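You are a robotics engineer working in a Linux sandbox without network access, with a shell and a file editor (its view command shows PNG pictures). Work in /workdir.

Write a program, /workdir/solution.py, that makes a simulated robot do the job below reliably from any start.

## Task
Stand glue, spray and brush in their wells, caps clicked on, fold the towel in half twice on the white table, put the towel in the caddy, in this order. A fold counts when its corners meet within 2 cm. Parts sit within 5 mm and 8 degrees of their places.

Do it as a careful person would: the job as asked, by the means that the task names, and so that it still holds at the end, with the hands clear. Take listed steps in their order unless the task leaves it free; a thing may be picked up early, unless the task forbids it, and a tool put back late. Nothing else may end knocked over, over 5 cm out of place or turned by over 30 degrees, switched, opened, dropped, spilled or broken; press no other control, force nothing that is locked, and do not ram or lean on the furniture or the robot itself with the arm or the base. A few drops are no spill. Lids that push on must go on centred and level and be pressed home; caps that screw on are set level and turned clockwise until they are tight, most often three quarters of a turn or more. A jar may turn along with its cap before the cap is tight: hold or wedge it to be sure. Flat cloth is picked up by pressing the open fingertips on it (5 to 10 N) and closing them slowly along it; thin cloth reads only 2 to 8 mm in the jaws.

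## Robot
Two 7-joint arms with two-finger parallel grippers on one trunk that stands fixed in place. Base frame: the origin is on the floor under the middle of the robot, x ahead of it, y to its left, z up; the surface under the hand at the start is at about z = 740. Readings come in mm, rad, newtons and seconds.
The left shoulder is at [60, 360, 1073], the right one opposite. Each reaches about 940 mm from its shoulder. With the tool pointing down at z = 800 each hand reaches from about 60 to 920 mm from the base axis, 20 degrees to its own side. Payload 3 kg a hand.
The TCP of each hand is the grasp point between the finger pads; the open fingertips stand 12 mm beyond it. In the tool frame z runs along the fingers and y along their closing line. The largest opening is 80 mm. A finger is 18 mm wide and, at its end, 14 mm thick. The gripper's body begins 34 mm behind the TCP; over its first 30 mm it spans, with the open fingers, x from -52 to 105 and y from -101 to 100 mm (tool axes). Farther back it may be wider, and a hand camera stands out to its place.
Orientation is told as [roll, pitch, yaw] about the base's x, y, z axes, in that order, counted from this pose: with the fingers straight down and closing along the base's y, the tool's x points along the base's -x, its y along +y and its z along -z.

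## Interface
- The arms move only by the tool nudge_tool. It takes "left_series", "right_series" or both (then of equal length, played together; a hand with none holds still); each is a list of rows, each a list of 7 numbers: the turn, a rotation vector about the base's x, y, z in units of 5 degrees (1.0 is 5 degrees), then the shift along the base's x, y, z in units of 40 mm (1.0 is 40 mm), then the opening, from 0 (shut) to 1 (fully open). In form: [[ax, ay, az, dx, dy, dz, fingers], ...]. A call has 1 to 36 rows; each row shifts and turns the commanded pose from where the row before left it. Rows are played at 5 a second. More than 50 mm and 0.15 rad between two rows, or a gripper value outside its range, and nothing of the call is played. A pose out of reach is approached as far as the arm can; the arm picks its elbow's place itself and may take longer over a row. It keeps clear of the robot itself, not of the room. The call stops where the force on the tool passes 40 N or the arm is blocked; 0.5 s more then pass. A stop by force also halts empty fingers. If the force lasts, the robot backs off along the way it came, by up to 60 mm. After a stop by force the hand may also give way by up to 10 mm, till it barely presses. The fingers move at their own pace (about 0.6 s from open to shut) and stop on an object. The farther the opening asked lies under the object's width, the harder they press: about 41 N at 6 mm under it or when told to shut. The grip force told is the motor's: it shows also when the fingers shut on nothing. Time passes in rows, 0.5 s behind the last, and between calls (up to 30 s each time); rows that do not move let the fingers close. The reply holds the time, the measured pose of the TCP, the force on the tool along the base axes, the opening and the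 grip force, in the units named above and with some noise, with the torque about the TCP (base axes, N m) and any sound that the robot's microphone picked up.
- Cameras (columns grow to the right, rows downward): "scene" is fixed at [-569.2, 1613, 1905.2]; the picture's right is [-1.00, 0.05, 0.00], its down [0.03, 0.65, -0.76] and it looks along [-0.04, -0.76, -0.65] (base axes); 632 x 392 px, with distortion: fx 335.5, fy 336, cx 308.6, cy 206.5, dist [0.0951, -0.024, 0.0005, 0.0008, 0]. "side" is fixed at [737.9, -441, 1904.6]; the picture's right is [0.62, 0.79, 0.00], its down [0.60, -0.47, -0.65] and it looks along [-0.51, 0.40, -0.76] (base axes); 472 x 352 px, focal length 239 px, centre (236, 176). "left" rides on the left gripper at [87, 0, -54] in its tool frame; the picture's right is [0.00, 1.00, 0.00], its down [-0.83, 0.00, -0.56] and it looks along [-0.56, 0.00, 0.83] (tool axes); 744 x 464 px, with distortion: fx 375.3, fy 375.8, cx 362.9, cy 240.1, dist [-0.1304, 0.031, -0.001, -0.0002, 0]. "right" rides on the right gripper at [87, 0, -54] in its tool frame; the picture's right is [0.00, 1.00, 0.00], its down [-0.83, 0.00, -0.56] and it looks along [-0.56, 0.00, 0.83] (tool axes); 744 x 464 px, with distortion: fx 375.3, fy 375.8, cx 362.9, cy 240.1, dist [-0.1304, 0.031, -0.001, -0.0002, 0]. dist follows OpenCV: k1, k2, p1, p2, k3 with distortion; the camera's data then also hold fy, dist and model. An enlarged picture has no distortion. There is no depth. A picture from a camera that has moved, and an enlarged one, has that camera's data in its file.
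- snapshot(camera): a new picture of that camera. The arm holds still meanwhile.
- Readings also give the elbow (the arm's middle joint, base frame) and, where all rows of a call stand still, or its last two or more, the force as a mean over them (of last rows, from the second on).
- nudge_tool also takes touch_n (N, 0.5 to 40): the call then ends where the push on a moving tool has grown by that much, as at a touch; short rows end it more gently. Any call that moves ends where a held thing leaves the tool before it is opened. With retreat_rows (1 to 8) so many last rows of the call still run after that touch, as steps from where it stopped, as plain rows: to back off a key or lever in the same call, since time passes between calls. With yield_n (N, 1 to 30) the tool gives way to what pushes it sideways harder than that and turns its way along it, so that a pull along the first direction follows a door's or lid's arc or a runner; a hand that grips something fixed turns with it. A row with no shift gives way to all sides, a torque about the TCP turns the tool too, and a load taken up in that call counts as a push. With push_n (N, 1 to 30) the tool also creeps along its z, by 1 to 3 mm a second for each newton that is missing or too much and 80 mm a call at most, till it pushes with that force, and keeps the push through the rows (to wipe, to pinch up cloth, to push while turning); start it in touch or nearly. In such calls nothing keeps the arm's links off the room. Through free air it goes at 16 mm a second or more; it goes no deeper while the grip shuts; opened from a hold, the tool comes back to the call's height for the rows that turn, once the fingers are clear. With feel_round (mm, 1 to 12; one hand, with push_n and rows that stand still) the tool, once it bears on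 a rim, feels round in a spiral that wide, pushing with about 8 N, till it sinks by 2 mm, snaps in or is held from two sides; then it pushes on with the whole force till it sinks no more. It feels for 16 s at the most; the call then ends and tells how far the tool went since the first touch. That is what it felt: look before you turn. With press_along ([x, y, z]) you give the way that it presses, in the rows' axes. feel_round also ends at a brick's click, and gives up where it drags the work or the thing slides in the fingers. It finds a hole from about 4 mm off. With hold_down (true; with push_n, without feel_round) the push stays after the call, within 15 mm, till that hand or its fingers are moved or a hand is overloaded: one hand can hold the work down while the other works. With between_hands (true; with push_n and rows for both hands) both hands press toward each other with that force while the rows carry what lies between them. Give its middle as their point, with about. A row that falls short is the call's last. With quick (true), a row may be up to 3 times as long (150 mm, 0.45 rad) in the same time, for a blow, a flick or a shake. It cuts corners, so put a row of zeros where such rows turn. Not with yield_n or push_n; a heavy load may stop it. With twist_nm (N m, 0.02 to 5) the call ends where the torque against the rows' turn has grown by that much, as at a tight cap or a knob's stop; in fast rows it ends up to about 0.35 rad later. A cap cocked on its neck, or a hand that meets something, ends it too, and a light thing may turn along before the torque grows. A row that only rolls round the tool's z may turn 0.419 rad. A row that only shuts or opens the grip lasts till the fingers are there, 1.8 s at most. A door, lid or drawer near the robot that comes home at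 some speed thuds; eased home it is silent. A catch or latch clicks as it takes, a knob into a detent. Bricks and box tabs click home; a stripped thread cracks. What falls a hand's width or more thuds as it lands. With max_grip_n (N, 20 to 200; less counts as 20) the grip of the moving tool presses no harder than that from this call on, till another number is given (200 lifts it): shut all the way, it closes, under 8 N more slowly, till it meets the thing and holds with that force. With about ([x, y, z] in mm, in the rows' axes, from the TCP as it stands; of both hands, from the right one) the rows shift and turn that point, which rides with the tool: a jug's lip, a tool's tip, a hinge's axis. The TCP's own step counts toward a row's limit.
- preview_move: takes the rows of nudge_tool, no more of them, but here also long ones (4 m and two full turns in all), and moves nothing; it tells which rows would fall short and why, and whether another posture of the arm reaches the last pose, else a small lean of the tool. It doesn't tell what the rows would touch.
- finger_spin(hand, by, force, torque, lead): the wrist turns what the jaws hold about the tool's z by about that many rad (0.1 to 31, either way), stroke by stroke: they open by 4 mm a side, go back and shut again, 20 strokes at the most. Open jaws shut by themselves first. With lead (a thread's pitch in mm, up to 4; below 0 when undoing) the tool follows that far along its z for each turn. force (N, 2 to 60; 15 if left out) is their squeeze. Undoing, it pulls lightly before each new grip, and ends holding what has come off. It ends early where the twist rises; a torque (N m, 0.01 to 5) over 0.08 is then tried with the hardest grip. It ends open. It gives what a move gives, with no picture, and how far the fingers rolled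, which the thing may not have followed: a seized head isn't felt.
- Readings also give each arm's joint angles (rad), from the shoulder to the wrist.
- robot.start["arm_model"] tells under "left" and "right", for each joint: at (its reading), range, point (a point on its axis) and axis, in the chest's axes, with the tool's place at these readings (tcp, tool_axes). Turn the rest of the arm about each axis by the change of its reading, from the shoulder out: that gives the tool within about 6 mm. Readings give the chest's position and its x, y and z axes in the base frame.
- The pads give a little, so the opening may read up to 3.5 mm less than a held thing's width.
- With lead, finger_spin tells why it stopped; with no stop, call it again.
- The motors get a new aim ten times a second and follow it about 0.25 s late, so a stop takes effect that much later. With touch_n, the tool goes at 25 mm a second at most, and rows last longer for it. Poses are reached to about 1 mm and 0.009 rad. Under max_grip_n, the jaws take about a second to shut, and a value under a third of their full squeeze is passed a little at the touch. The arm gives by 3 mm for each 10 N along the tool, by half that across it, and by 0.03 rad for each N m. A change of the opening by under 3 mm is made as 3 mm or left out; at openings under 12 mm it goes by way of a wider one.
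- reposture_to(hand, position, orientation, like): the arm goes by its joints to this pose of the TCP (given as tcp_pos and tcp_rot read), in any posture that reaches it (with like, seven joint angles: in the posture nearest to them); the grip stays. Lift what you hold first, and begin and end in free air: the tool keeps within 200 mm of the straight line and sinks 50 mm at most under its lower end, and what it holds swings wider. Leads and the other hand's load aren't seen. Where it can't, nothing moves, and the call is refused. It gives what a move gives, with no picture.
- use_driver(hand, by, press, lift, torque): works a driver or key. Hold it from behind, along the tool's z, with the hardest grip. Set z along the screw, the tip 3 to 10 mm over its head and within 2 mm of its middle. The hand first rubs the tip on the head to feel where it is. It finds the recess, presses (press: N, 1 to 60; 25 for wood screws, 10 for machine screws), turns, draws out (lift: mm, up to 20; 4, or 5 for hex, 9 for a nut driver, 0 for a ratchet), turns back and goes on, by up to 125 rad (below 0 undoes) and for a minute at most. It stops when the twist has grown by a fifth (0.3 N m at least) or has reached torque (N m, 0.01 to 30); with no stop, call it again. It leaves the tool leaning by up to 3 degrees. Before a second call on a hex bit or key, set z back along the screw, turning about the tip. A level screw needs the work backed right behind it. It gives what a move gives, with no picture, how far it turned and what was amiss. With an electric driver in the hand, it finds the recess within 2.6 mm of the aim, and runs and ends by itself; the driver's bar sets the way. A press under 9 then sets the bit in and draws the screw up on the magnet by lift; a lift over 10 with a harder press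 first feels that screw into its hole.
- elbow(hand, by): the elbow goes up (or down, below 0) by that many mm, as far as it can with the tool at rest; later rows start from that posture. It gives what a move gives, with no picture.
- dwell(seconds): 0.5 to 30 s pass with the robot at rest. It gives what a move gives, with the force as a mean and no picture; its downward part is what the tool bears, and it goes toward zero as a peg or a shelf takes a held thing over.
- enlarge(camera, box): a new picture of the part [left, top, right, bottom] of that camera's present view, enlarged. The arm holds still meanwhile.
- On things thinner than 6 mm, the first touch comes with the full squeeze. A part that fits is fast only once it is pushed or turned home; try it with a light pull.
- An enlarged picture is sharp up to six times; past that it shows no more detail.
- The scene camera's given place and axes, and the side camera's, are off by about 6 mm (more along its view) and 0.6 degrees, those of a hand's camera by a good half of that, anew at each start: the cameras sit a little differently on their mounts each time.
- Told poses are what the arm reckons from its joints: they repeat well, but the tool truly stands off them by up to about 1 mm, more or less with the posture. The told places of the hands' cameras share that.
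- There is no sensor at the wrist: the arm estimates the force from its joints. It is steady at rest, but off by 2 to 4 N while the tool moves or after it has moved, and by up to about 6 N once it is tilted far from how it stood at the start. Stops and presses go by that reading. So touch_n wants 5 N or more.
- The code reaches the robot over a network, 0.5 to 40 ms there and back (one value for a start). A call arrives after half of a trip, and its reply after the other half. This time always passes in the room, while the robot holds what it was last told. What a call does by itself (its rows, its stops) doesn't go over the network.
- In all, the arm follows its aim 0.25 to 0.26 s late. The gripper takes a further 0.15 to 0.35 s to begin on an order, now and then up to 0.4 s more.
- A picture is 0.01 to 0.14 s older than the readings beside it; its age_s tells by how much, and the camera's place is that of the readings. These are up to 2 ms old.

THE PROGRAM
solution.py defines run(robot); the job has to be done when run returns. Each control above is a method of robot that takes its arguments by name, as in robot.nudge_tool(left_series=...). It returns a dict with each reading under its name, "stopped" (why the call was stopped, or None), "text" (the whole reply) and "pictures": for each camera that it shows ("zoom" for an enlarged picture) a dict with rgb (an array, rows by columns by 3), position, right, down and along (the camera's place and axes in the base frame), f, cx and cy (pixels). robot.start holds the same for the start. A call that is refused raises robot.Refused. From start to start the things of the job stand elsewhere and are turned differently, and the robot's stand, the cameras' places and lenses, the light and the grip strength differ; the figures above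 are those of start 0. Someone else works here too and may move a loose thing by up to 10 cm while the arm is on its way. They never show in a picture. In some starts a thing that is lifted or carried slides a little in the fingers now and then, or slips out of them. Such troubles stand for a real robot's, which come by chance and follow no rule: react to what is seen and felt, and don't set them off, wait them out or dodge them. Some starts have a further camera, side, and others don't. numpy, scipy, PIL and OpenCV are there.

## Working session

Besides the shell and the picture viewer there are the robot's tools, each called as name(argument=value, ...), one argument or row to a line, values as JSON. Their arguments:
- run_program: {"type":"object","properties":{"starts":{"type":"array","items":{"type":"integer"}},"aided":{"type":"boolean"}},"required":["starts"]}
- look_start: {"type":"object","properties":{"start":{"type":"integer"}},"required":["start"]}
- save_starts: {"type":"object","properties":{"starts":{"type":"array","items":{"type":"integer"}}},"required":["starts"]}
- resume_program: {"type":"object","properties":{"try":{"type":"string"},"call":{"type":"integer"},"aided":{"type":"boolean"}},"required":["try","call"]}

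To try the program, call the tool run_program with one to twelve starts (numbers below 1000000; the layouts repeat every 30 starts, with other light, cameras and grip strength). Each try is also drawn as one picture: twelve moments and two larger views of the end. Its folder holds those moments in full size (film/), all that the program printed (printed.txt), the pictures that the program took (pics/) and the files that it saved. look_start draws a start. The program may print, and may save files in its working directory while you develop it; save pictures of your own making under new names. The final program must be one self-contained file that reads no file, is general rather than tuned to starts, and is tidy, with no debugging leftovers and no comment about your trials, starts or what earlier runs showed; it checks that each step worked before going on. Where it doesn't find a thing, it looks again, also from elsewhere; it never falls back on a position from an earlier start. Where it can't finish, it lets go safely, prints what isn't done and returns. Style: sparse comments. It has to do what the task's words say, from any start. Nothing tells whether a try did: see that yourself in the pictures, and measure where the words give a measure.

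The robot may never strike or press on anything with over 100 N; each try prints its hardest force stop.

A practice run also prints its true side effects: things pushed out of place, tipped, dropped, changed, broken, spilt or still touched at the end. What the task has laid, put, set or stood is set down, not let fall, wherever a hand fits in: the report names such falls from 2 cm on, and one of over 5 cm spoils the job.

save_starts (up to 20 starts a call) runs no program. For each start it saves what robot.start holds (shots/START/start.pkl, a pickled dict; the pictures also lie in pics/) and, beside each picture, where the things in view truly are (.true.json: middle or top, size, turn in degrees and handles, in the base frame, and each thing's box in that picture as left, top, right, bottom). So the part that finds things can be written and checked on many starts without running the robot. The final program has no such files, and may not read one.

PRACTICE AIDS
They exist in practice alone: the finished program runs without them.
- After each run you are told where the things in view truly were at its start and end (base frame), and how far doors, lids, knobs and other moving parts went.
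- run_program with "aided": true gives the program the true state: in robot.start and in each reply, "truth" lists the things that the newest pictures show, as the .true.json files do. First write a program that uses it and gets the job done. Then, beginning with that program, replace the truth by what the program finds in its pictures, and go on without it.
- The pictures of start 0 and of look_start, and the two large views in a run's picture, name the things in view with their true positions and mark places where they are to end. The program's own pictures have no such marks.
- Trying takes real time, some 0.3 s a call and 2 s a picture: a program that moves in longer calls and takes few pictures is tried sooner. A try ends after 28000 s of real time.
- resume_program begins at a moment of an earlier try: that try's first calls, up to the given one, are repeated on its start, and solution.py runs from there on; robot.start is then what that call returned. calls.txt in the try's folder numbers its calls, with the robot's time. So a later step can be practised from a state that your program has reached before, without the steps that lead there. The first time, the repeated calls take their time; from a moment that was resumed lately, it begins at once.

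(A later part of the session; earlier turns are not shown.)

```bash
cd /workdir; wc -l src/*.py dev/*.py; cat dev/mk.sh; cat src/a_base.py
```

```text
   271 src/a_base.py
   179 src/b_view.py
   362 src/c_things.py
   126 src/d_bench.py
   428 src/e_stow.py
   423 src/f_towel.py
   149 src/g_fold.py
   177 src/h_carry.py
    42 src/i_run.py
    13 dev/an107.py
    22 dev/an33.py
    15 dev/an33b.py
    35 dev/base0.py
    56 dev/cal0.py
    16 dev/crop.py
    59 dev/d2.py
    56 dev/dbg.py
    14 dev/e1.py
     7 dev/e10.py
    21 dev/e11.py
    18 dev/e12.py
     4 dev/e13.py
    22 dev/e14.py
    17 dev/e15.py
    25 dev/e16.py
    27 dev/e17.py
    20 dev/e18.py
    25 dev/e19.py
    23 dev/e2.py
    24 dev/e20.py
    11 dev/e21.py
     7 dev/e22.py
    20 dev/e23.py
    25 dev/e24.py
    25 dev/e25.py
    13 dev/e26.py
    23 dev/e27.py
    13 dev/e28.py
     4 dev/e29.py
    20 dev/e3.py
    29 dev/e30.py
    26 dev/e31.py
    15 dev/e32.py
    20 dev/e33.py
    16 dev/e34.py
    17 dev/e35.py
    16 dev/e36.py
    16 dev/e37.py
     7 dev/e38.py
    16 dev/e39.py
    21 dev/e4.py
    24 dev/e40.py
    16 dev/e40b.py
    13 dev/e41.py
    16 dev/e42.py
    21 dev/e43.py
    24 dev/e44.py
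    24 dev/e45.py
     4 dev/e46.py
    19 dev/e47.py
     7 dev/e48.py
    21 dev/e49.py
    22 dev/e5.py
     6 dev/e50.py
    22 dev/e51.py
    24 dev/e52.py
    10 dev/e53.py
    24 dev/e54.py
     5 dev/e55.py
    17 dev/e56.py
    27 dev/e57.py
    12 dev/e58.py
    53 dev/e6.py
    16 dev/e7.py
   147 dev/e8.py
    28 dev/e9.py
    61 dev/fit0.py
    24 dev/fit1.py
    31 dev/fit2.py
    60 dev/fit3.py
     6 dev/full.py
    46 dev/hf.py
    10 dev/layout.py
    30 dev/layout2.py
    41 dev/lib.py
    20 dev/lint.py
    15 dev/mont.py
    48 dev/old_g_fold.py
    13 dev/rect.py
    11 dev/rs.py
    13 dev/sm.py
    15 dev/t1.py
    18 dev/t10.py
    10 dev/t11.py
    18 dev/t12.py
    16 dev/t13.py
    21 dev/t14.py
    28 dev/t15.py
    28 dev/t16.py
     7 dev/t2.py
     7 dev/t3.py
     5 dev/t4.py
    13 dev/t5.py
    55 dev/t6.py
    24 dev/t7.py
    20 dev/t8.py
    19 dev/t9.py
    14 dev/tips.py
    14 dev/tops.py
     9 dev/tops2.py
    14 dev/truth0.py
    31 dev/tw.py
    72 dev/tw2.py
  4525 total
#!/bin/bash
cd /workdir; cat src/*.py dev/dbg.py $(for n in "$@"; do echo dev/$n.py; done) > solution.py; python3 dev/lint.py solution.py
"""Stow glue, spray and brush in the caddy, fold the towel twice and lay it in the tray."""
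import functools
import itertools
import math
import re

import cv2
import numpy as np
from scipy import ndimage
from scipy.optimize import least_squares
from scipy.spatial import cKDTree
from scipy.spatial.transform import Rotation

HANDS = ("left", "right")
SIDE = {"left": 1.0, "right": -1.0}
OTHER = {"left": "right", "right": "left"}
DOWN = np.diag([-1.0, 1.0, -1.0])
UP = np.array([0.0, 0.0, 1.0])
TABLE = 740.0
TIP = 12.0
FULL = 80.0
LENS = np.array([87.0, 0.0, -54.0])


class Failed(Exception):
    """A step that could not be brought about."""


# ---------------------------------------------------------------- geometry

def vec(*v):
    return np.array(v, float)


def norm(v):
    return float(np.linalg.norm(v))


def unit(v):
    return np.asarray(v, float) / max(norm(v), 1e-9)


def at(p, z):
    return vec(p[0], p[1], z)


def heading(v):
    return math.degrees(math.atan2(v[1], v[0]))


def toward(degrees):
    return vec(math.cos(math.radians(degrees)), math.sin(math.radians(degrees)), 0)


def wrap(degrees, period=360.0):
    return (degrees + period / 2) % period - period / 2


def turn(axis, degrees):
    return Rotation.from_rotvec(unit(axis) * degrees, degrees=True).as_matrix()


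def tool(yaw=0.0, tilt=0.0, roll=0.0):
    """Tool axes; a positive tilt swings the fingers toward the camera's side."""
    return Rotation.from_euler("xyz", [roll, tilt, yaw], degrees=True).as_matrix() @ DOWN


def twist(a, b):
    return Rotation.from_matrix(b @ a.T).as_rotvec()


def spun(rotvec):
    return Rotation.from_rotvec(rotvec).as_matrix()


def shoulder(h):
    return vec(60, 360 * SIDE[h], 1073)


def angles(h, p, axes):
    """Yaw, tilt and roll of a tool, the yaw counted within the range of that hand's wrist."""
    roll, tilt, yaw = Rotation.from_matrix(axes @ DOWN).as_euler("xyz", degrees=True)
    middle = heading(p - shoulder(h)) - 45 * SIDE[h]
    return vec(middle + wrap(yaw - middle), tilt, roll)


def stretch(h, p, axes):
    """How far the wrist has to be from the shoulder for this pose."""
    flange = p - 210 * axes[:, 2] - shoulder(h)
    along = flange @ axes[:, 2]
    return math.hypot(norm(flange - along * axes[:, 2]) - 88, along)


def within_reach(h, p, axes, wrist=155):
    middle = heading(p - shoulder(h)) - 45 * SIDE[h]
    return 218 < stretch(h, p, axes) < 692 and abs(angles(h, p, axes)[0] - middle) < wrist


def sweep(h, start, end, count=None):
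    """Poses that lead from one pose to another the way round that the wrist allows."""
    a, b = angles(h, *start), angles(h, *end)
    count = count or max(1, math.ceil(max(abs(b - a)) / 40))
    return [(start[0] + f * (end[0] - start[0]), tool(*(a + f * (b - a)))) for f in np.linspace(0, 1, count + 1)[1:]]


def climb(score, start, steps, rounds):
    """Pattern search for the best score; the steps are halved after each round."""
    best, top = vec(*start), score(vec(*start))
    for moves in (np.diag(steps) / 2 ** k for k in range(rounds)):
        for _ in range(12):
            value, trial = max(((score(best + m), best + m) for m in (*moves, *-moves)), key=lambda t: t[0])
            if value <= top:
                break
            top, best = value, trial
    return best, top


# ---------------------------------------------------------------- motion

class Rig:
    """Absolute, straight moves on top of the robot's relative rows."""

    def __init__(self, robot):
        self.robot = robot
        self.read = robot.start
        self.aim, self.clicks = {}, 0
        self.jaw = {h: min(FULL, self.width(h)) for h in HANDS}
        self.cameras = {}
        for h in HANDS:
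            self.sync(h)

    def pos(self, h):
        return vec(*self.read[h + "_tcp_pos"])

    def axes(self, h):
        return Rotation.from_euler("xyz", self.read[h + "_tcp_rot"]).as_matrix() @ DOWN

    def pose(self, h):
        return self.pos(h), self.axes(h)

    def width(self, h):
        return float(self.read[h + "_gripper_width"])

    def force(self, h):
        return vec(*self.read[h + "_wrist_force"])

    def joints(self, h):
        return vec(*self.read[h + "_joint angles"])

    def sync(self, h):
        self.aim[h] = self.pose(h)

    def call(self, name, **args):
        reply = getattr(self.robot, name)(**args)
        if "left_tcp_pos" in reply:
            self.read = reply
        self.clicks += len(re.findall("heard:.*(?:snap|click)", reply["text"]))
        return reply

    def rows(self, legs, speed, spin):
        """Rows for legs of the form {hand: (position, axes, opening)}; None keeps a value."""
        hands = [h for h in HANDS if any(h in leg for leg in legs)]
        state = {h: (*self.aim[h], self.jaw[h]) for h in hands}
        rows = {h: [] for h in hands}
        for leg in legs:
            count, goal = leg.get("rows", 1), {}
            for h in hands:
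                wish = (*leg.get(h, ()), None, None, None)
                goal[h] = tuple(old if new is None else new for old, new in zip(state[h], wish))
                count = max(count, math.ceil(norm(goal[h][0] - state[h][0]) * 5 / leg.get("speed", speed) - 1e-6),
                            math.ceil(norm(twist(state[h][1], goal[h][1])) / spin - 1e-6))
            for h in hands:
                step = [*np.degrees(twist(state[h][1], goal[h][1])) / (5 * count),
                        *(goal[h][0] - state[h][0]) / (40 * count)]
                jaws = np.linspace(state[h][2], goal[h][2], count + 1)[1:] if leg.get("slow") else [goal[h][2]] * count
                rows[h] += [[*map(float, step), float(np.clip(j / FULL, 0, 1))] for j in jaws]
            state = goal
        return rows

    def play(self, legs, speed=230.0, spin=0.145, **options):
        """Runs the legs; returns why they were stopped, or None."""
        rows = self.rows(legs, speed, spin)
        total = len(next(iter(rows.values())))
        size = math.ceil(total / math.ceil(total / 36))
        for first in range(0, total, size):
            part = {h: r[first:first + size] for h, r in rows.items()}
            reply = self.call("nudge_tool", **{h + "_series": r for h, r in part.items()}, **options)
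            stop = reply["stopped"] or ("out of reach" if "hand out of reach" in reply["text"] else None)
            last = re.search(r"stopped in row (\d+)", reply["text"])
            for h, r in part.items():
                p, axes = self.aim[h]
                for row in r:
                    p = p + 40 * vec(*row[3:6])
                    axes = Rotation.from_rotvec(5 * vec(*row[:3]), degrees=True).as_matrix() @ axes
                self.aim[h] = (p, axes)
                self.jaw[h] = FULL * r[min(int(last[1]) if last else 36, len(r)) - 1][6]
                astray = norm(p - self.pos(h)) > 8 + 0.5 * norm(self.force(h))
                if astray and not stop and "push_n" not in options: log('NOTE desync', h, (p - self.pos(h)).round())  #D
                if stop or astray or "push_n" in options:
                    self.sync(h)
            if stop:
                return stop
        return None

    def move(self, h, p=None, axes=None, jaw=None, **options):
        return self.play([{h: (p, axes, jaw)}], **options)

    def shift(self, h, by, **options):
        return self.move(h, self.aim[h][0] + by, **options)

    def grip(self, h, jaw, **options):
        self.play([{h: (None, None, jaw)}], **options)
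        return self.width(h)

    def wait(self, seconds):
        self.call("dwell", seconds=seconds)

    def can(self, legs, stride=1e4):
        """Whether the arms could play the legs; short strides tell it more surely."""
        rows = self.rows(legs, 5 * stride, stride / 300)
        try:
            return "every row is in reach" in self.call("preview_move", **{h + "_series": r for h, r in rows.items()})["text"]
        except self.robot.Refused:
            return False

    def reaches(self, h, poses):
        return self.can([{h: pose} for pose in poses])

    def route(self, h, start, end, height):
        """Up to a height, across and down."""
        over = [(at(p, max(p[2], height)), axes) for p, axes in (start, end)]
        poses = [over[0], *sweep(h, *over), end]
        return [b for a, b in zip([start, *poses], poses) if norm(a[0] - b[0]) + norm(twist(a[1], b[1])) > 1e-4] or [end]

    def straighten(self, h):
        """Brings an empty arm's elbow back on top once the shoulder has wandered round."""
        if abs(self.joints(h)[2]) > 1.1:
            self.move(h, at(self.aim[h][0], max(self.aim[h][0][2], 960)))
            p, axes = self.aim[h]
            swing, yaw = np.radians([-heading(p - shoulder(h)), angles(h, p, axes)[0]]) * SIDE[h]
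            try:
                self.call("reposture_to", hand=h, position=self.read[h + "_tcp_pos"], orientation=self.read[h + "_tcp_rot"],
                          like=[float(swing), 0.3, 0, 2.2, 0, 0.9, float(swing + yaw)])
            except self.robot.Refused as refusal:
                log('NOTE reposture refused', refusal)  #D
                self.call("elbow", hand=h, by=150)
            log('NOTE straightened', h, self.joints(h).round(1))  #D
            self.sync(h)

    def travel(self, h, p, axes, jaw=None, height=910.0, **options):
        legs = [{h: pose} for pose in self.route(h, self.aim[h], (p, axes), height)]
        legs[min(1, len(legs) - 1)][h] += (jaw,)
        stop = self.play(legs, **options)
        if stop:
            self.shift(h, 30 * UP, speed=60)
            raise Failed(f"the {h} hand was stopped on its way: {stop}")

    def glide(self, poses):
        """Legs that take the hands to their poses together, each in a straight line."""
        return [dict(zip(poses, step)) for step in zip(*(sweep(h, self.aim[h], poses[h], 4) for h in poses))]

    def park(self, h):
        self.straighten(h)
        self.travel(h, vec(330, 560 * SIDE[h], 1020), tool(), FULL)

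    def look(self, h):
        self.wait(0.5)
        view = View(self.call("snapshot", camera=h)["pictures"][h])
        if h not in self.cameras:
            self.cameras[h] = Camera(view, *self.pose(h))
        return self.cameras[h].placed(view, *self.pose(h), self.width(h))
```

```bash
cd /workdir; cat src/g_fold.py
```

```text
    # ------------------------------------------------------------ folding

    def midline(self, sheet, way, insets):
        """Middle, heading and length of the line across `way` that halves the towel, less an inset at each end."""
        far, near = sheet.ends(way)
        left, right = ((far[h] + near[h]) / 2 for h in HANDS)
        left, right = left + insets[0] * unit(right - left), right + insets[1] * unit(left - right)
        return (left + right) / 2, heading(left - right) % 360, norm(left - right)

    def lay(self, span, tilts, y, rolls=(25, 45), beyond=35):
        """Legs that let the hanging halves down beyond the table's edge and draw them over it, which straightens their hems."""
        edge = self.bench.near
        end = max(edge + 240, 550)
        path = [(edge + 140, 930, 0.5), (edge - beyond, 930, 1), *[(edge - beyond, 930, 1)] * 3, (edge - beyond, 825, 1),
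                (edge + 110, 815, 1), (edge + 150, 810, 0.9), (end - 62, 795, 0.45), (end - 22, 772, 0.2), (end, 762, 0)]
        return [{h: (p, turn((0, 1, 0), part * roll) @ axes)
                 for roll, (h, (p, axes)) in zip(rolls, abreast(vec(x, y, z), 90, span, tilts).items())} for x, z, part in path]

    def lane_fits(self, legs):
        """Whether the left hand, and the cloth's side beside it, pass the caddy."""
        poses = [leg["left"] for leg in legs]
        between = [pose for a, b in zip(poses, poses[1:]) for pose in sweep("left", a, b, 3)]
        side = np.linspace(at(poses[1][0], PRESS), at(poses[-1][0], PRESS), 14) + (20, 18, 0)
        return (self.bench.caddy.level(side, 18).max() == TABLE
                and all(self.bench.room(pose, 30, self.bench.things(), 12) > 5 for pose in between))

    def lane(self, *lay):
        return next((y for y in np.arange(70 - lay[0] / 2, -400, -10) if self.lane_fits(self.lay(*lay[:2], y, *lay[2:]))), -400)

    def fold(self, middle, across, span, lean):
        """Lifts the towel by its midline, turns it parallel to the table's edge and lays it down; tells if both hands kept it."""
        rig = self.rig
        top, over = at(middle, 930), vec(480, self.lane(span, lean), 930)
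        self.go([abreast(top, across, span, lean) | {"speed": 110}]
                + [abreast(top + f * (over - top), across + f * (90 - across), span, lean)
                   for f in np.linspace(0, 1, 2 + int(abs(across - 90) / 16))[1:]], speed=130, spin=0.11)
        log('HANG', [rig.width(h) for h in HANDS]); rel(rig, 'hang')  #D
        kept = self.holding(HANDS)
        options = itertools.product((35, 22, 10), ((25, 45), (45, 45), (10, 55)), (lean, (lean[0] / 2, 1.2 * lean[1]), (-20, lean[1])))
        lays = (self.lay(span, tilts, self.lane(span, tilts, rolls, beyond), rolls, beyond) for beyond, rolls, tilts in options)
        legs = next((legs for legs in lays if rig.can(legs, 40)), None) or self.lay(span, lean, over[1])
        log('  lane', round(legs[0]['left'][0][1] - span / 2), [angles(h, *legs[1][h]).round().tolist() for h in HANDS], 'beyond', round(self.bench.near - legs[1]['left'][0][0]))  #D
        stop = rig.play(legs, speed=130, spin=0.11) if kept else True
        if stop:
            rig.play(legs[-4:], speed=130, spin=0.11)
        log('LAID', stop); rel(rig, 'laid')  #D
        kept = self.holding(HANDS)
        self.place = (rig.aim["left"][0] + rig.aim["right"][0]) / 2 - (70, 0, 0)
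        self.let_go(HANDS, 30, (10, 0, 0))
        return kept

    def hover(self, poses, jaw):
        """Stops just over the poses; returns for each hand where to aim and the force that it reads in free air."""
        rig = self.rig
        self.go(self.approach(poses) + [{h: (p + 14 * UP, None, jaw) for h, (p, _) in poses.items()} | {"speed": 100}])
        return {h: (p + np.clip(rig.aim[h][0] - rig.pos(h), -2, 2), rig.force(h)[2]) for h, (p, _) in poses.items()}

    def bear(self, h, p, free, force):
        """Sets the fingertips on the cloth with a force."""
        rig = self.rig
        if p is not None:
            rig.move(h, p + UP, speed=30)
        for _ in range(3):
            surplus = rig.force(h)[2] - free - force
            if abs(surplus) < 2:
                break
            rig.shift(h, 0.36 * surplus * UP, speed=25)

    def first_fold(self, sheet):
        middle, across, span = self.midline(sheet, sheet.axis(vec(1, 0, 0)), (16, 16))
        poses = abreast(at(middle, PRESS), across, span, (0, 0))
        mark('fold1', [p for p, _ in poses.values()]); c = tc(self.rig)  #D
        if not self.nip(poses, 44):
            self.let_go(HANDS)
            return False
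        kept = self.fold(middle, across, span, (0, 0))
        pairlog(self.rig, c, across)  #D
        return kept

    def second_fold(self, sheet):
        """The right hand takes the folded side; the left one bites the open side until its opening tells of both layers."""
        rig, lean = self.rig, (-19, -19)
        middle, across, span = self.midline(sheet, sheet.lengthwise(), (38, 12))
        poses = abreast(at(middle, PRESS + 3), across, span, lean)
        mark('fold2', [p for p, _ in poses.values()]); c = tc(self.rig)  #D
        marks = self.hover(poses, 44)
        self.bear("right", *marks["right"], 11)
        rig.grip("right", 0, max_grip_n=20)
        rig.shift("right", 18 * UP, speed=40)
        take(rig, c, 'right')  #D
        self.bear("left", *marks["left"], 12)
        for attempt in range(3):
            rig.grip("left", 0, max_grip_n=20)
            take(rig, c, 'left')  #D
            down = {h: (rig.aim[h][0],) for h in HANDS}
            rig.play([abreast(at(middle, 775), across, span, lean)], speed=60)
            take(rig, c, 'up')  #D
            if rig.width("left") > 2.65 or attempt == 2:
                break
            rig.play([down], speed=40)
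            rig.grip("left", 44)
            self.bear("left", None, marks["left"][1], 12)
        kept = self.fold(middle, across, span, lean)
        rel(rig, 'PACKET')  #D
        return kept

    def rise(self, packet, corner):
        """The height of the packet's open corner, from a second, low view of it."""
        out = unit(corner - packet.middle)
        axes = tool(heading(out), -12)
        pose = at(corner - 330 * out, TABLE + 145) - axes @ LENS, axes
        if self.rig.reaches("right", self.rig.route("right", self.rig.aim["right"], pose, 900)):
            self.rig.travel("right", *pose, FULL, height=900)
            seen = find_sheet(self.rig.look("right"), self.bench.far, reach=520)
            if seen:
                further, flatter = seen.grazing(out) - packet.grazing(out)
                return 2 + further / flatter
        log('NOTE no rise view')  #D
        return 0.0

    def even(self, packet, slack):
        """Whether the layers end together at the packet's open corner, and lie down there."""
        corner = min(packet.box, key=lambda p: p @ vec(1, -1, 0))
        u = packet.view.project(at(corner + 15 * unit(packet.middle - corner), TABLE + 5)); self.rig.call('enlarge', camera='right', box=[int(u[0] - 80), int(u[1] - 50), int(u[0] + 80), int(u[1] + 50)])  #D
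        log('EVEN', packet.sides.round(1), round(packet.ragged(corner)), round(100 * packet.creased(corner), 1))  #D
        if packet.sides.sum() > 328 + slack or packet.ragged(corner) > 14 + slack or packet.creased(corner) > 0.04 + slack / 200:
            return False
        rise = self.rise(packet, corner)
        log('EVEN rise', round(rise, 1))  #D
        return rise < 19 + slack

    def run(self):
        sheet = self.look()
        for attempt in range(6):
            sheet = self.spread(sheet)
            log('FLAT at call', _N[0], self.rig.read['time'])  #D
            for folds, fold in enumerate((self.first_fold, self.second_fold), 1):
                kept = fold(sheet)
                sheet = self.look(420)
                log('FOLDED', folds, 'at call', _N[0], kept, sheet.shaped(folds), sheet.sides.round(), round(sheet.area, 3), sheet.blunt().round())  #D
                if not (kept and sheet.shaped(folds)):
                    break
            else:
                if self.even(sheet, attempt):
                    return
            if sheet.shaped(folds, 4) and self.unfold(sheet):
                sheet = self.look()
        raise Failed("the towel could not be folded evenly")
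```

```bash
cd /workdir; cat src/f_towel.py
```

```text
# ---------------------------------------------------------------- the towel's outline

WIDTH = 315.0
PRESS = 751.0


class Tip:
    """A point of the outline that juts out, with the two straight stretches that leave it."""

    def __init__(self, border, k):
        self.p, self.arms, self.runs, middles, wobble = border[k], [], [], [], []
        for way in (1, -1):
            side = border[(k + way * np.arange(6, 345)) % len(border)]
            middle = side[:30].mean(0)
            arm = np.linalg.svd(side[:30] - middle)[2][0]
            arm *= np.sign(arm @ (middle - self.p))
            wobble.append(np.std((side[:30] - middle) @ np.cross(arm, UP)))
            bends = [abs((side[:n] - side[0]) @ np.cross(unit(side[n] - side[0]), UP)).max() > 2.5 + n / 60
                     for n in range(20, len(side), 4)]
            self.runs.append(side[16 + 4 * (bends + [True]).index(True)] - self.p)
            self.arms.append(arm)
            middles.append(middle)
        self.angle = (heading(self.arms[1]) - heading(self.arms[0])) % 360
        along = np.linalg.lstsq(np.c_[self.arms[0], -self.arms[1]], middles[1] - middles[0], rcond=None)[0]
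        self.blunt = np.linalg.norm(border - middles[0] - along[0] * self.arms[0], axis=1).min()
        self.wobble = max(wobble)
        self.chance = (0.1 + 0.85 * math.exp(-((self.angle - 90) / 15) ** 2) * math.exp(-(self.wobble / 2.5) ** 2))

    def normal(self, k):
        return np.cross(self.arms[k], UP) * (1 - 2 * k)

    def holds(self):
        """Places to nip it, each with the way out over the edge and its worth."""
        out = -unit(self.arms[0] + self.arms[1])
        along = 18 / math.tan(math.radians(min(self.angle, 100) / 2))
        beside = [(self.p + along * self.arms[k], self.normal(k), 1.0) for k in (0, 1)]
        return beside + [(self.p - 4 * out, out, 0.85)]


class Sheet:
    """The towel's outline on the table, counter-clockwise in steps of a millimetre."""

    def __init__(self, view, chart, blob, whole):
        self.view, self.whole, self.area = view, whole, blob.sum() * chart.cell ** 2 / WIDTH ** 2
        self.middle = at(chart.place(np.argwhere(blob).mean(0)[::-1])[0], 0)
        line = ndimage.gaussian_filter1d(np.pad(chart.place(outline(blob)), ((0, 0), (0, 1))), 1.5, axis=0, mode="wrap")
        way = np.r_[0, np.cumsum(np.linalg.norm(np.diff(line, axis=0), axis=1))]
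        self.border = np.column_stack([np.interp(np.arange(way[-1]), way, column) for column in line.T])
        self.tips = [Tip(self.border, k) for k in self.bends(22, 145)]
        self.box = np.pad(cv2.boxPoints(cv2.minAreaRect(self.border[:, :2].astype(np.float32))), ((0, 0), (0, 1))).astype(float)
        self.sides = np.sort([norm(self.box[k] - self.box[1]) for k in (0, 2)])
        self.corners = np.array([self.border[np.argmax(self.border @ (b - self.box.mean(0)))] for b in self.box])

    def bends(self, arm, angle):
        """Where the outline, taken over arms of that length, juts out with less than that angle."""
        ahead, behind = (np.roll(self.border, k, 0) - self.border for k in (-arm, arm))
        bend = np.degrees(np.arctan2(behind[:, 1], behind[:, 0]) - np.arctan2(ahead[:, 1], ahead[:, 0])) % 360
        return np.flatnonzero((bend == ndimage.minimum_filter1d(bend, 2 * arm - 3, mode="wrap")) & (bend < angle))

    def ragged(self, corner):
        """How far apart the corners of the layers are that show near a corner."""
        tips = [p for p in self.border[self.bends(4, 152)] if norm(p - corner) < 70]
        return max((norm(a - b) for a, b in itertools.combinations(tips, 2)), default=0.0)

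    def creased(self, corner):
        """The steepest shading on the cloth near a corner."""
        chart = Chart(corner[:2] - 90, corner[:2] + 90, 1.0)
        light = cv2.GaussianBlur(np.log(self.view.sample(self.view.image, chart.points(TABLE + 5)).mean(2) + 0.02), (0, 0), 1.5)
        cloth = cv2.fillPoly(np.zeros(light.shape, np.uint8), [chart.index(self.border)[:, ::-1].astype(np.int32)], 1)
        return np.percentile(np.hypot(*np.gradient(light))[ndimage.distance_transform_edt(cloth) > 9], 99)

    def grazing(self, out):
        """How far the outline goes in a direction, and how far the ray that grazes it there runs for each mm that it falls."""
        reach = (self.border @ out).max()
        return vec(reach, (reach - self.view.eye @ out) / (self.view.eye[2] - TABLE - 2))

    def squared(self, corner):
        """Where the straight parts of the two sides that lead to a corner would meet."""
        k = np.linalg.norm(self.border - corner, axis=1).argmin()
        lines = [cv2.fitLine(self.border[(k + way * np.arange(22, 110)) % len(self.border), :2].astype(np.float32),
                             cv2.DIST_L1, 0, 0.01, 0.01)[:, 0] for way in (1, -1)]
        along = np.linalg.lstsq(np.c_[lines[0][:2], -lines[1][:2]], lines[1][2:] - lines[0][2:], rcond=None)[0]
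        return at(lines[0][2:] + along[0] * lines[0][:2], 0)

    def ends(self, way):
        """The far and the near corners along a way, each by the hand on whose side it lies."""
        corners = sorted(map(self.squared, self.corners), key=lambda p: -p @ way)
        return [dict(zip(HANDS, sorted(pair, key=lambda p: p @ np.cross(way, UP)))) for pair in (corners[:2], corners[2:])]

    def axis(self, wish):
        """The direction of a side that comes nearest to the wished one."""
        return max((unit(a - b) for a, b in zip(self.box, np.roll(self.box, 1, 0))), key=lambda way: way @ wish)

    def lengthwise(self):
        way = unit(max((self.box[k] - self.box[1] for k in (0, 2)), key=norm))
        return way if way[1] > 0 else -way

    def blunt(self):
        """How far each corner falls short of the rectangle round the towel."""
        return np.linalg.norm(self.box - self.corners, axis=1)

    def shear(self):
        far, near = self.ends(self.axis(vec(1, 0, 0)))
        return sum(near[h] - far[h] for h in HANDS) @ unit(far["left"] - far["right"] + near["left"] - near["right"]) / 2

    def shaped(self, folds, slack=1.0):
        """Whether it has the size of a towel with so many even folds."""
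        sides = WIDTH / vec(1 + (folds > 0), 1 + (folds > 1))
        return (abs(self.sides - sides - 1.5).max() < 9 * slack and self.area * 2 ** folds > 1 - 0.07 * slack
                and self.blunt().max() < 45 * slack)


def find_sheet(view, far, z=TABLE + 2, reach=400):
    chart = Chart(view.eye[:2] - reach, (min(view.eye[0] + reach, far), view.eye[1] + reach), 1.0)
    level = chart.points(z)
    orange = view.sample(255 * (view.tones["orange"] & view.open).astype(np.uint8), level) > 127
    found = blobs(cv2.morphologyEx(orange.astype(np.uint8), cv2.MORPH_CLOSE, np.ones((3, 3))), 6000)
    if not found:
        return None
    unseen = ndimage.binary_dilation(view.sample(view.open.astype(np.uint8), level) == 0, iterations=4)
    return Sheet(view, chart, ndimage.binary_fill_holes(found[0]), not (unseen & found[0]).any())


# ---------------------------------------------------------------- handling the towel

def nip_axes(out, side, tilt=0.0, dip=3.0):
    """Fingers closing across an edge that faces `out`, the outer one lower, the camera to the left (1) or right (-1)."""
    return turn(np.cross(UP, out), dip) @ tool(heading(out) - 90 * side, tilt)


def gap(poses, opening=44):
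    """The least distance between the two hands."""
    left, right = (p + hand_points(opening) @ axes.T for p, axes in poses.values())
    return cKDTree(left).query(right, distance_upper_bound=60)[0].min()


def abreast(middle, across, span, tilts, turns=(0, 0)):
    """Both hands with their cameras outward; `across` is the heading from the right one to the left one."""
    return {h: (middle + SIDE[h] * toward(across) * span / 2, tool(across - 180 * (h == "left") + turns[k], tilts[k]))
            for k, h in enumerate(HANDS)}


def raised(poses, z, apart=0.0):
    middle = np.mean([p for p, _ in poses.values()], 0)
    return {h: (at(p + apart * unit(p - middle), z), axes) for h, (p, axes) in poses.items()}


class Folder:
    def __init__(self, bench):
        self.bench, self.rig = bench, bench.rig
        self.place = vec(bench.near + 220, -230, 0)
        self.start = max(bench.near + 20, 372)
        self.side = next((y for y in range(70, -150, -5) if self.side_fits(y)), -150)
        self.laid = False

    # ------------------------------------------------------------ room and reach

    def fits(self, h, p, axes, opening=44):
        if not (within_reach(h, p, axes) and within_reach(h, at(p, 860), axes)):
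            return False
        skin = hand_points(opening)
        points = p + skin @ axes.T
        fingers = skin[:, 2] > -12
        return (self.bench.caddy.level(points[fingers], 8).max() == TABLE and points[fingers, 0].min() > self.bench.near + 2
                and self.bench.headroom(points[~fingers], self.bench.things(), 10) > 5)

    def side_fits(self, y):
        """Whether the towel's left side, and the left hand on it, stay clear of the caddy."""
        side = np.linspace((self.start - 20, y, PRESS), (self.start + WIDTH + 40, y, PRESS), 14)
        return self.bench.caddy.level(side, 22).max() == TABLE and all(
            self.bench.room((p + (0, 10, 12), tool(-90)), 44, self.bench.things(), 15) > 5 for p in side)

    def leaning(self, middle, across, span):
        """The least outward lean that keeps the wrists apart and the hands within reach."""
        least = np.clip((250 - span) / 8, 0, 17)
        options = [(-min(least + extra, 20), -least) for extra in (0, 6, 12, 18)]
        return next((tilts for tilts in options if within_reach("left", *abreast(middle, across, span, tilts)["left"])), options[-1])

    def grips(self, h, holds, yaw, least):
        """Poses for nipping at one of the holds, each with its worth, the best first."""
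        found = []
        for (p, out, worth), side in itertools.product(holds, (-1, 1)):
            change = abs(wrap(heading(out) - 90 * side - yaw))
            if change < 100:
                for tilt in (-least, -least - 9, -20):
                    pose = (at(p - 12 * out, PRESS - 0.1 * tilt), nip_axes(out, side, max(tilt, -20), 1))
                    if self.fits(h, *pose):
                        found.append((worth * (1 - (change / 200) ** 2), pose))
                        break
        return sorted(found, key=lambda grip: -grip[0])

    # ------------------------------------------------------------ looking and gripping

    def stand_by(self, h):
        p = vec(430, 280, 1000) if h == "left" else vec(450, -480, 980)
        if norm(self.rig.aim[h][0] - p) > 5:
            self.rig.travel(h, p, tool(-90 * SIDE[h]), FULL, height=930)

    def make_way(self, h):
        self.part()
        self.rig.straighten(OTHER[h])
        self.stand_by(OTHER[h])
        self.rig.straighten(h)

    def look(self, height=500):
        self.make_way("right")
        around = itertools.cycle([(0, 0, 0), (0, -200, 0), (0, 200, 0)])
        for attempt in range(5):
            p = np.clip(self.place, (400, -450, 0), (620, 50, 0))
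            view = self.bench.overlook("right", p, min(height + 60 * attempt, 600), 90 - 45 * (attempt % 3))
            sheet = find_sheet(view, self.bench.far)
            self.place = sheet.middle if sheet else vec(self.bench.near + 220, -230, 0) + next(around)
            if sheet and sheet.whole:
                draw_sheet(self.rig, view, sheet)  #D
                return sheet
        raise Failed("the towel was not found")

    def approach(self, poses):
        return self.rig.glide(raised(poses, 890, 25)) + [raised(poses, 815)]

    def go(self, legs, **options):
        stop = self.rig.play(legs, **options)
        if stop:
            raise Failed(f"the hands were stopped: {stop}")

    def press(self, poses, jaw, force=8):
        """Sets the open fingertips on the cloth with about 8 N."""
        rig = self.rig
        self.go(self.approach(poses) + [{h: (p + 14 * UP, None, jaw) for h, (p, _) in poses.items()} | {"speed": 100}])
        lag = {h: np.clip(rig.aim[h][0] - rig.pos(h), -2, 2) for h in poses}
        free = {h: rig.force(h)[2] for h in poses}
        rig.play([{h: (p + lag[h] + 3.5 * UP,) for h, (p, _) in poses.items()}], speed=30)
        push = {h: rig.force(h)[2] - free[h] for h in poses}
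        rig.play([{h: (rig.aim[h][0] + (0.3 * (push[h] - force) if push[h] > 4.5 else -1.1 - 0.3 * force) * UP,) for h in poses}], speed=25)
        X['before'] = {h: round(rig.force(h)[2] - free[h], 1) for h in poses}  #D

    def nip(self, poses, jaw=40, force=8):
        """Pinches the cloth up; returns whether every hand holds it."""
        rig = self.rig
        self.press(poses, jaw, force)
        rig.play([{h: (None, None, 0) for h in poses}], max_grip_n=40)
        rig.play([{h: (rig.aim[h][0] + 3 * UP, None, 0) for h in poses}, {**{h: () for h in poses}, "rows": 2}], max_grip_n=200)
        niplog(rig, poses, X['before'])  #D
        return self.holding(poses)

    def holding(self, hands):
        return all(self.rig.width(h) > 0.8 for h in hands)

    def let_go(self, hands, jaw=30, away=(0, 0, 0)):
        rig = self.rig
        rig.play([{h: (None, None, jaw) for h in hands}])
        rig.play([{h: (rig.aim[h][0] + away,) for h in hands},
                  {h: (at(rig.aim[h][0] + away, max(rig.aim[h][0][2], 795)),) for h in hands}], speed=100)

    def part(self):
        """Takes the hands up and apart."""
        rig = self.rig
        if max(rig.aim[h][0][2] for h in HANDS) < 880:
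            rig.play([{h: (p + (0, -40 * (h == "right"), 0), axes) for h, (p, axes) in raised(rig.aim, 890, 15).items()}])

    # ------------------------------------------------------------ spreading

    def drape(self, poses, length, end):
        """Draws the hanging cloth over the table toward the robot, then away from it, and leaves it there."""
        top = TABLE + length + 25
        x = max(end - length - 110, 280)
        self.rig.play([poses(590, top + 5), poses(590, top + 5) | {"rows": 4}, poses(530, top - 35), poses(450, top - 80),
                       poses(375, top - 150), poses(x + 40, top - 40), poses(x, top + 5)], speed=200)
        path = [(x + 40, top - 30), (x + 130, top - 50), (end - 55, 798), (end - 25, 778), (end, 768)]
        self.rig.play([poses(*point) for point in path], speed=220)
        self.let_go(poses(0, 0), away=(20, 0, 0))
        self.iron(lambda ahead, z: poses(end + 23 + ahead, z))

    def iron(self, poses, back=35):
        """The front fingertip skims the cloth, turns over what is folded back from a crease, and presses it flat."""
        def tip(ahead, z, speed):
            return {h: (p + 5 * (axes[2, 2] + 1) ** 0.5 * UP, axes, 44) for h, (p, axes) in poses(ahead - 36, z).items()} | {"speed": speed}

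        self.rig.play([tip(-back, 795, 150), tip(-back, 762, 100), tip(5 - back, 756.5, 30), tip(-8, 756.5, 40), tip(5, 758, 40),
                       tip(15, 753, 25), tip(15, 753, 25), tip(15, 815, 120)])

    def smooth(self, corner, out, blunt):
        """Strokes out a corner that is turned up."""
        for h in HANDS[::-1]:
            for _, (p, axes) in self.grips(h, [(corner - 22 * out, out, 1)], easy_yaw(h, corner), 0)[:1]:
                mark('smooth', [p])  #D
                self.make_way(h)
                self.go(self.approach({h: (p - 40 * out, axes)}))
                return self.iron(lambda ahead, z: {h: (at(corner + (ahead - 12) * out, z), axes)}, 1.45 * blunt + 3)

    def by_one(self, pose, **nip):
        """Hangs the towel from one place, which leaves a true corner trailing."""
        rig, end, y = self.rig, min(self.start + 440, self.bench.far - 85), self.side - WIDTH / 2
        mark('one', [pose[0]])  #D
        if not self.nip({"right": pose}, **nip):
            self.let_go(["right"])
            return False
        rig.move("right", at(pose[0], 900))
        rig.play([{"right": pose} for pose in sweep("right", rig.aim["right"], (vec(420, y, 1080), tool(90)))])
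        self.drape(lambda x, z: {"right": (vec(x, y, z), tool(90))}, 380, end)
        self.place, self.laid = vec(end - 210, y, 0), True
        return True

    def by_tip(self, sheet):
        for tip in sorted(sheet.tips, key=lambda tip: -tip.chance - norm(tip.p - sheet.middle) / 200):
            for _, pose in self.grips("right", tip.holds(), 50, 0)[:1]:
                return self.by_one(pose)
        raise Failed("no part of the towel can be gripped")

    def unfold(self, sheet):
        """Hangs a folded towel from the open corner of its top layer alone."""
        corner = min(sheet.corners, key=lambda p: p @ vec(2, -1, 0))
        p = at(corner + 42 * unit(sheet.middle - corner), PRESS + 2)
        return any(self.by_one((p, tool(90)), jaw=jaw, force=force) for jaw, force in ((30, 6), (40, 8)))

    def pairs(self, sheet):
        """Pairs of holds with how much nearer to flat the towel is likely to get by them."""
        square = abs(sheet.sides - WIDTH).max() < 15 and sheet.area > 0.8
        chance = {tip: max(tip.chance, square * (0.9 - np.linalg.norm(sheet.box - tip.p, axis=1).min() / 80))
                  * (1 if not self.laid or tip.p[0] < sheet.middle[0] else 0.7) for tip in sheet.tips}
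        for a, b in itertools.combinations(sheet.tips, 2):
            span = norm(a.p - b.p)
            joined = any(norm(one.p + run - other.p) < 25 for one, other in ((a, b), (b, a)) for run in one.runs)
            both = chance[a] * chance[b]
            worth = (0.25 * max(chance[a], chance[b]) + 0.05) * min(span / WIDTH, 1)
            if abs(span - WIDTH + 5) < 20 and (joined or square):
                worth += max(both, 0.4 * max(chance[a], chance[b]))
            else:
                worth += both * (0.15 if span > WIDTH + 15 else 0.5)
            yield worth, a.holds(), b.holds()
        for tip, k in itertools.product(sheet.tips, (0, 1)):
            length, along = norm(tip.runs[k]), unit(tip.runs[k])
            if 150 < length < WIDTH + 10:
                out = np.cross(along, UP) * (1 - 2 * k)
                yield 0.75 * chance[tip] * length / WIDTH, tip.holds(), [(tip.p + (length - 15) * along, out, 1.0)]

    def best_pair(self, sheet):
        rig, found = self.rig, []
        for worth, *pair in self.pairs(sheet):
            for holds in (pair, pair[::-1]):
                line = holds[0][0][0] - holds[1][0][0]
                skew = wrap(heading(line) - 90)
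                if norm(line) > 125 and abs(skew) < 108:
                    least = np.clip((250 - norm(line)) / 8, 0, 17)
                    grips = [self.grips(h, options, skew - 90 * SIDE[h], least) for h, options in zip(HANDS, holds)]
                    both = [(worth * a * b * (1 - (skew / 400) ** 2), {"left": left, "right": right})
                            for (a, left), (b, right) in itertools.product(*grips)]
                    found += sorted((each for each in both if gap(each[1]) > 18), key=lambda each: -each[0])[:3]
        for worth, poses in sorted(found, key=lambda pair: -pair[0])[:24]:
            if rig.can(self.approach(poses) + [poses] + self.hoist(poses), 120):
                log('  pair', round(worth, 2))  #D
                return poses
        return None

    def hoist(self, poses):
        """Legs that lift both hands from their holds to side by side over the free part of the table."""
        left, right = (p for p, _ in poses.values())
        across, span = 90 + wrap(heading(left - right) - 90), norm(left - right)
        own = [angles(h, *poses[h]) for h in HANDS]
        middle = vec(430, self.side - max(span, WIDTH) / 2, 1060)
        first = np.r_[(left + right)[:2] / 2, 830, across, span, own[0][1], own[1][1],
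                      wrap(own[0][0] - across + 180), wrap(own[1][0] - across)]
        last = np.r_[middle, 90, span, self.leaning(middle, 90, span), 0, 0]
        return [abreast(q[:3], q[3], q[4], q[5:7], q[7:]) for q in np.linspace(first, last, 4)]

    def by_pair(self, poses):
        """Lifts the towel by two holds, draws it taut between them and lays it down again."""
        rig = self.rig
        mark('two', [p for p, _ in poses.values()])  #D
        if not self.nip(poses):
            return self.let_go(HANDS)
        rig.play(self.hoist(poses), spin=0.12)
        middle, span = (rig.aim["left"][0] + rig.aim["right"][0]) / 2, norm(rig.aim["left"][0] - rig.aim["right"][0])
        last = np.r_[middle, 90, span, self.leaning(middle, 90, span)]
        rig.play([abreast(last[:3], 90, 1.45 * WIDTH, last[5:7])], touch_n=7)
        if not self.holding(HANDS): log('NOTE lost')  #D
        taut = norm(rig.pos("left") - rig.pos("right"))
        log('TAUT', round(span), round(taut), rig.force('left'), rig.force('right'), rig.width('left'), rig.width('right'))  #D
        span = min(taut - 8, self.side - self.bench.right - 125)
        y = min(self.side - 15 - span / 2, max(self.side - WIDTH / 2 - 20, self.bench.right + 125 + span / 2))
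        length = math.hypot(300, max(0, 290 - taut)) if taut < 340 else 260
        end = self.start + min(length - 10, 320)
        tilts = self.leaning(vec(end, y, 762), 90, span)
        rig.play([abreast(last[:3], 90, span, last[5:7])], speed=60)
        self.drape(lambda x, z: abreast(vec(x, y, z), 90, span, tilts), length, end)
        self.place, self.laid = vec(end - 135, y, 0), True

    def curl(self, sheet):
        """How far the near corners stand off the table: seen from low beyond, they jut out past the near edge."""
        way = sheet.axis(vec(1, 0, 0))
        axes = tool(heading(way) + 180, 0)
        pose = at(sheet.middle + min(230, 775 - sheet.middle[0]) * way, TABLE + 280) - axes @ LENS, axes
        if self.rig.reaches("right", self.rig.route("right", self.rig.aim["right"], pose, 900)):
            self.rig.travel("right", *pose, FULL, height=900)
            seen = find_sheet(self.rig.look("right"), self.bench.far, reach=520)
            if seen:
                corners = sorted(seen.corners, key=lambda p: p @ way)[:2]
                log('CURL', [round((seen.squared(p) - p) @ way, 1) for p in sorted(corners, key=lambda p: -p[1])], 'shear', round(sheet.shear()), seen.whole)  #D
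                return max((seen.squared(p) - p) @ way for p in corners)
        log('NOTE no curl view')  #D
        return 0.0

    def spread(self, sheet):
        """Works on the towel until it lies flat and open, with the corners that will end on top lying down."""
        stroked, flaws = False, 0
        for attempt in range(28):
            flat, blunt = sheet.shaped(0), sheet.blunt()
            cornered = flat and blunt.max() < (15 if attempt < 16 else 22)
            if cornered and self.curl(sheet) < 6 + 1.5 * flaws and abs(sheet.shear()) < 11 + 2 * flaws:
                return sheet
            flaws += cornered
            stroked = flat and not (cornered or stroked)
            if stroked:
                for corner, short in zip(sheet.box[blunt >= 15], blunt[blunt >= 15]):
                    self.smooth(corner, unit(corner - sheet.middle), short)
            elif poses := self.best_pair(sheet):
                self.by_pair(poses)
            else:
                self.by_tip(sheet)
            sheet = self.look()
        raise Failed("the towel could not be spread out")
```

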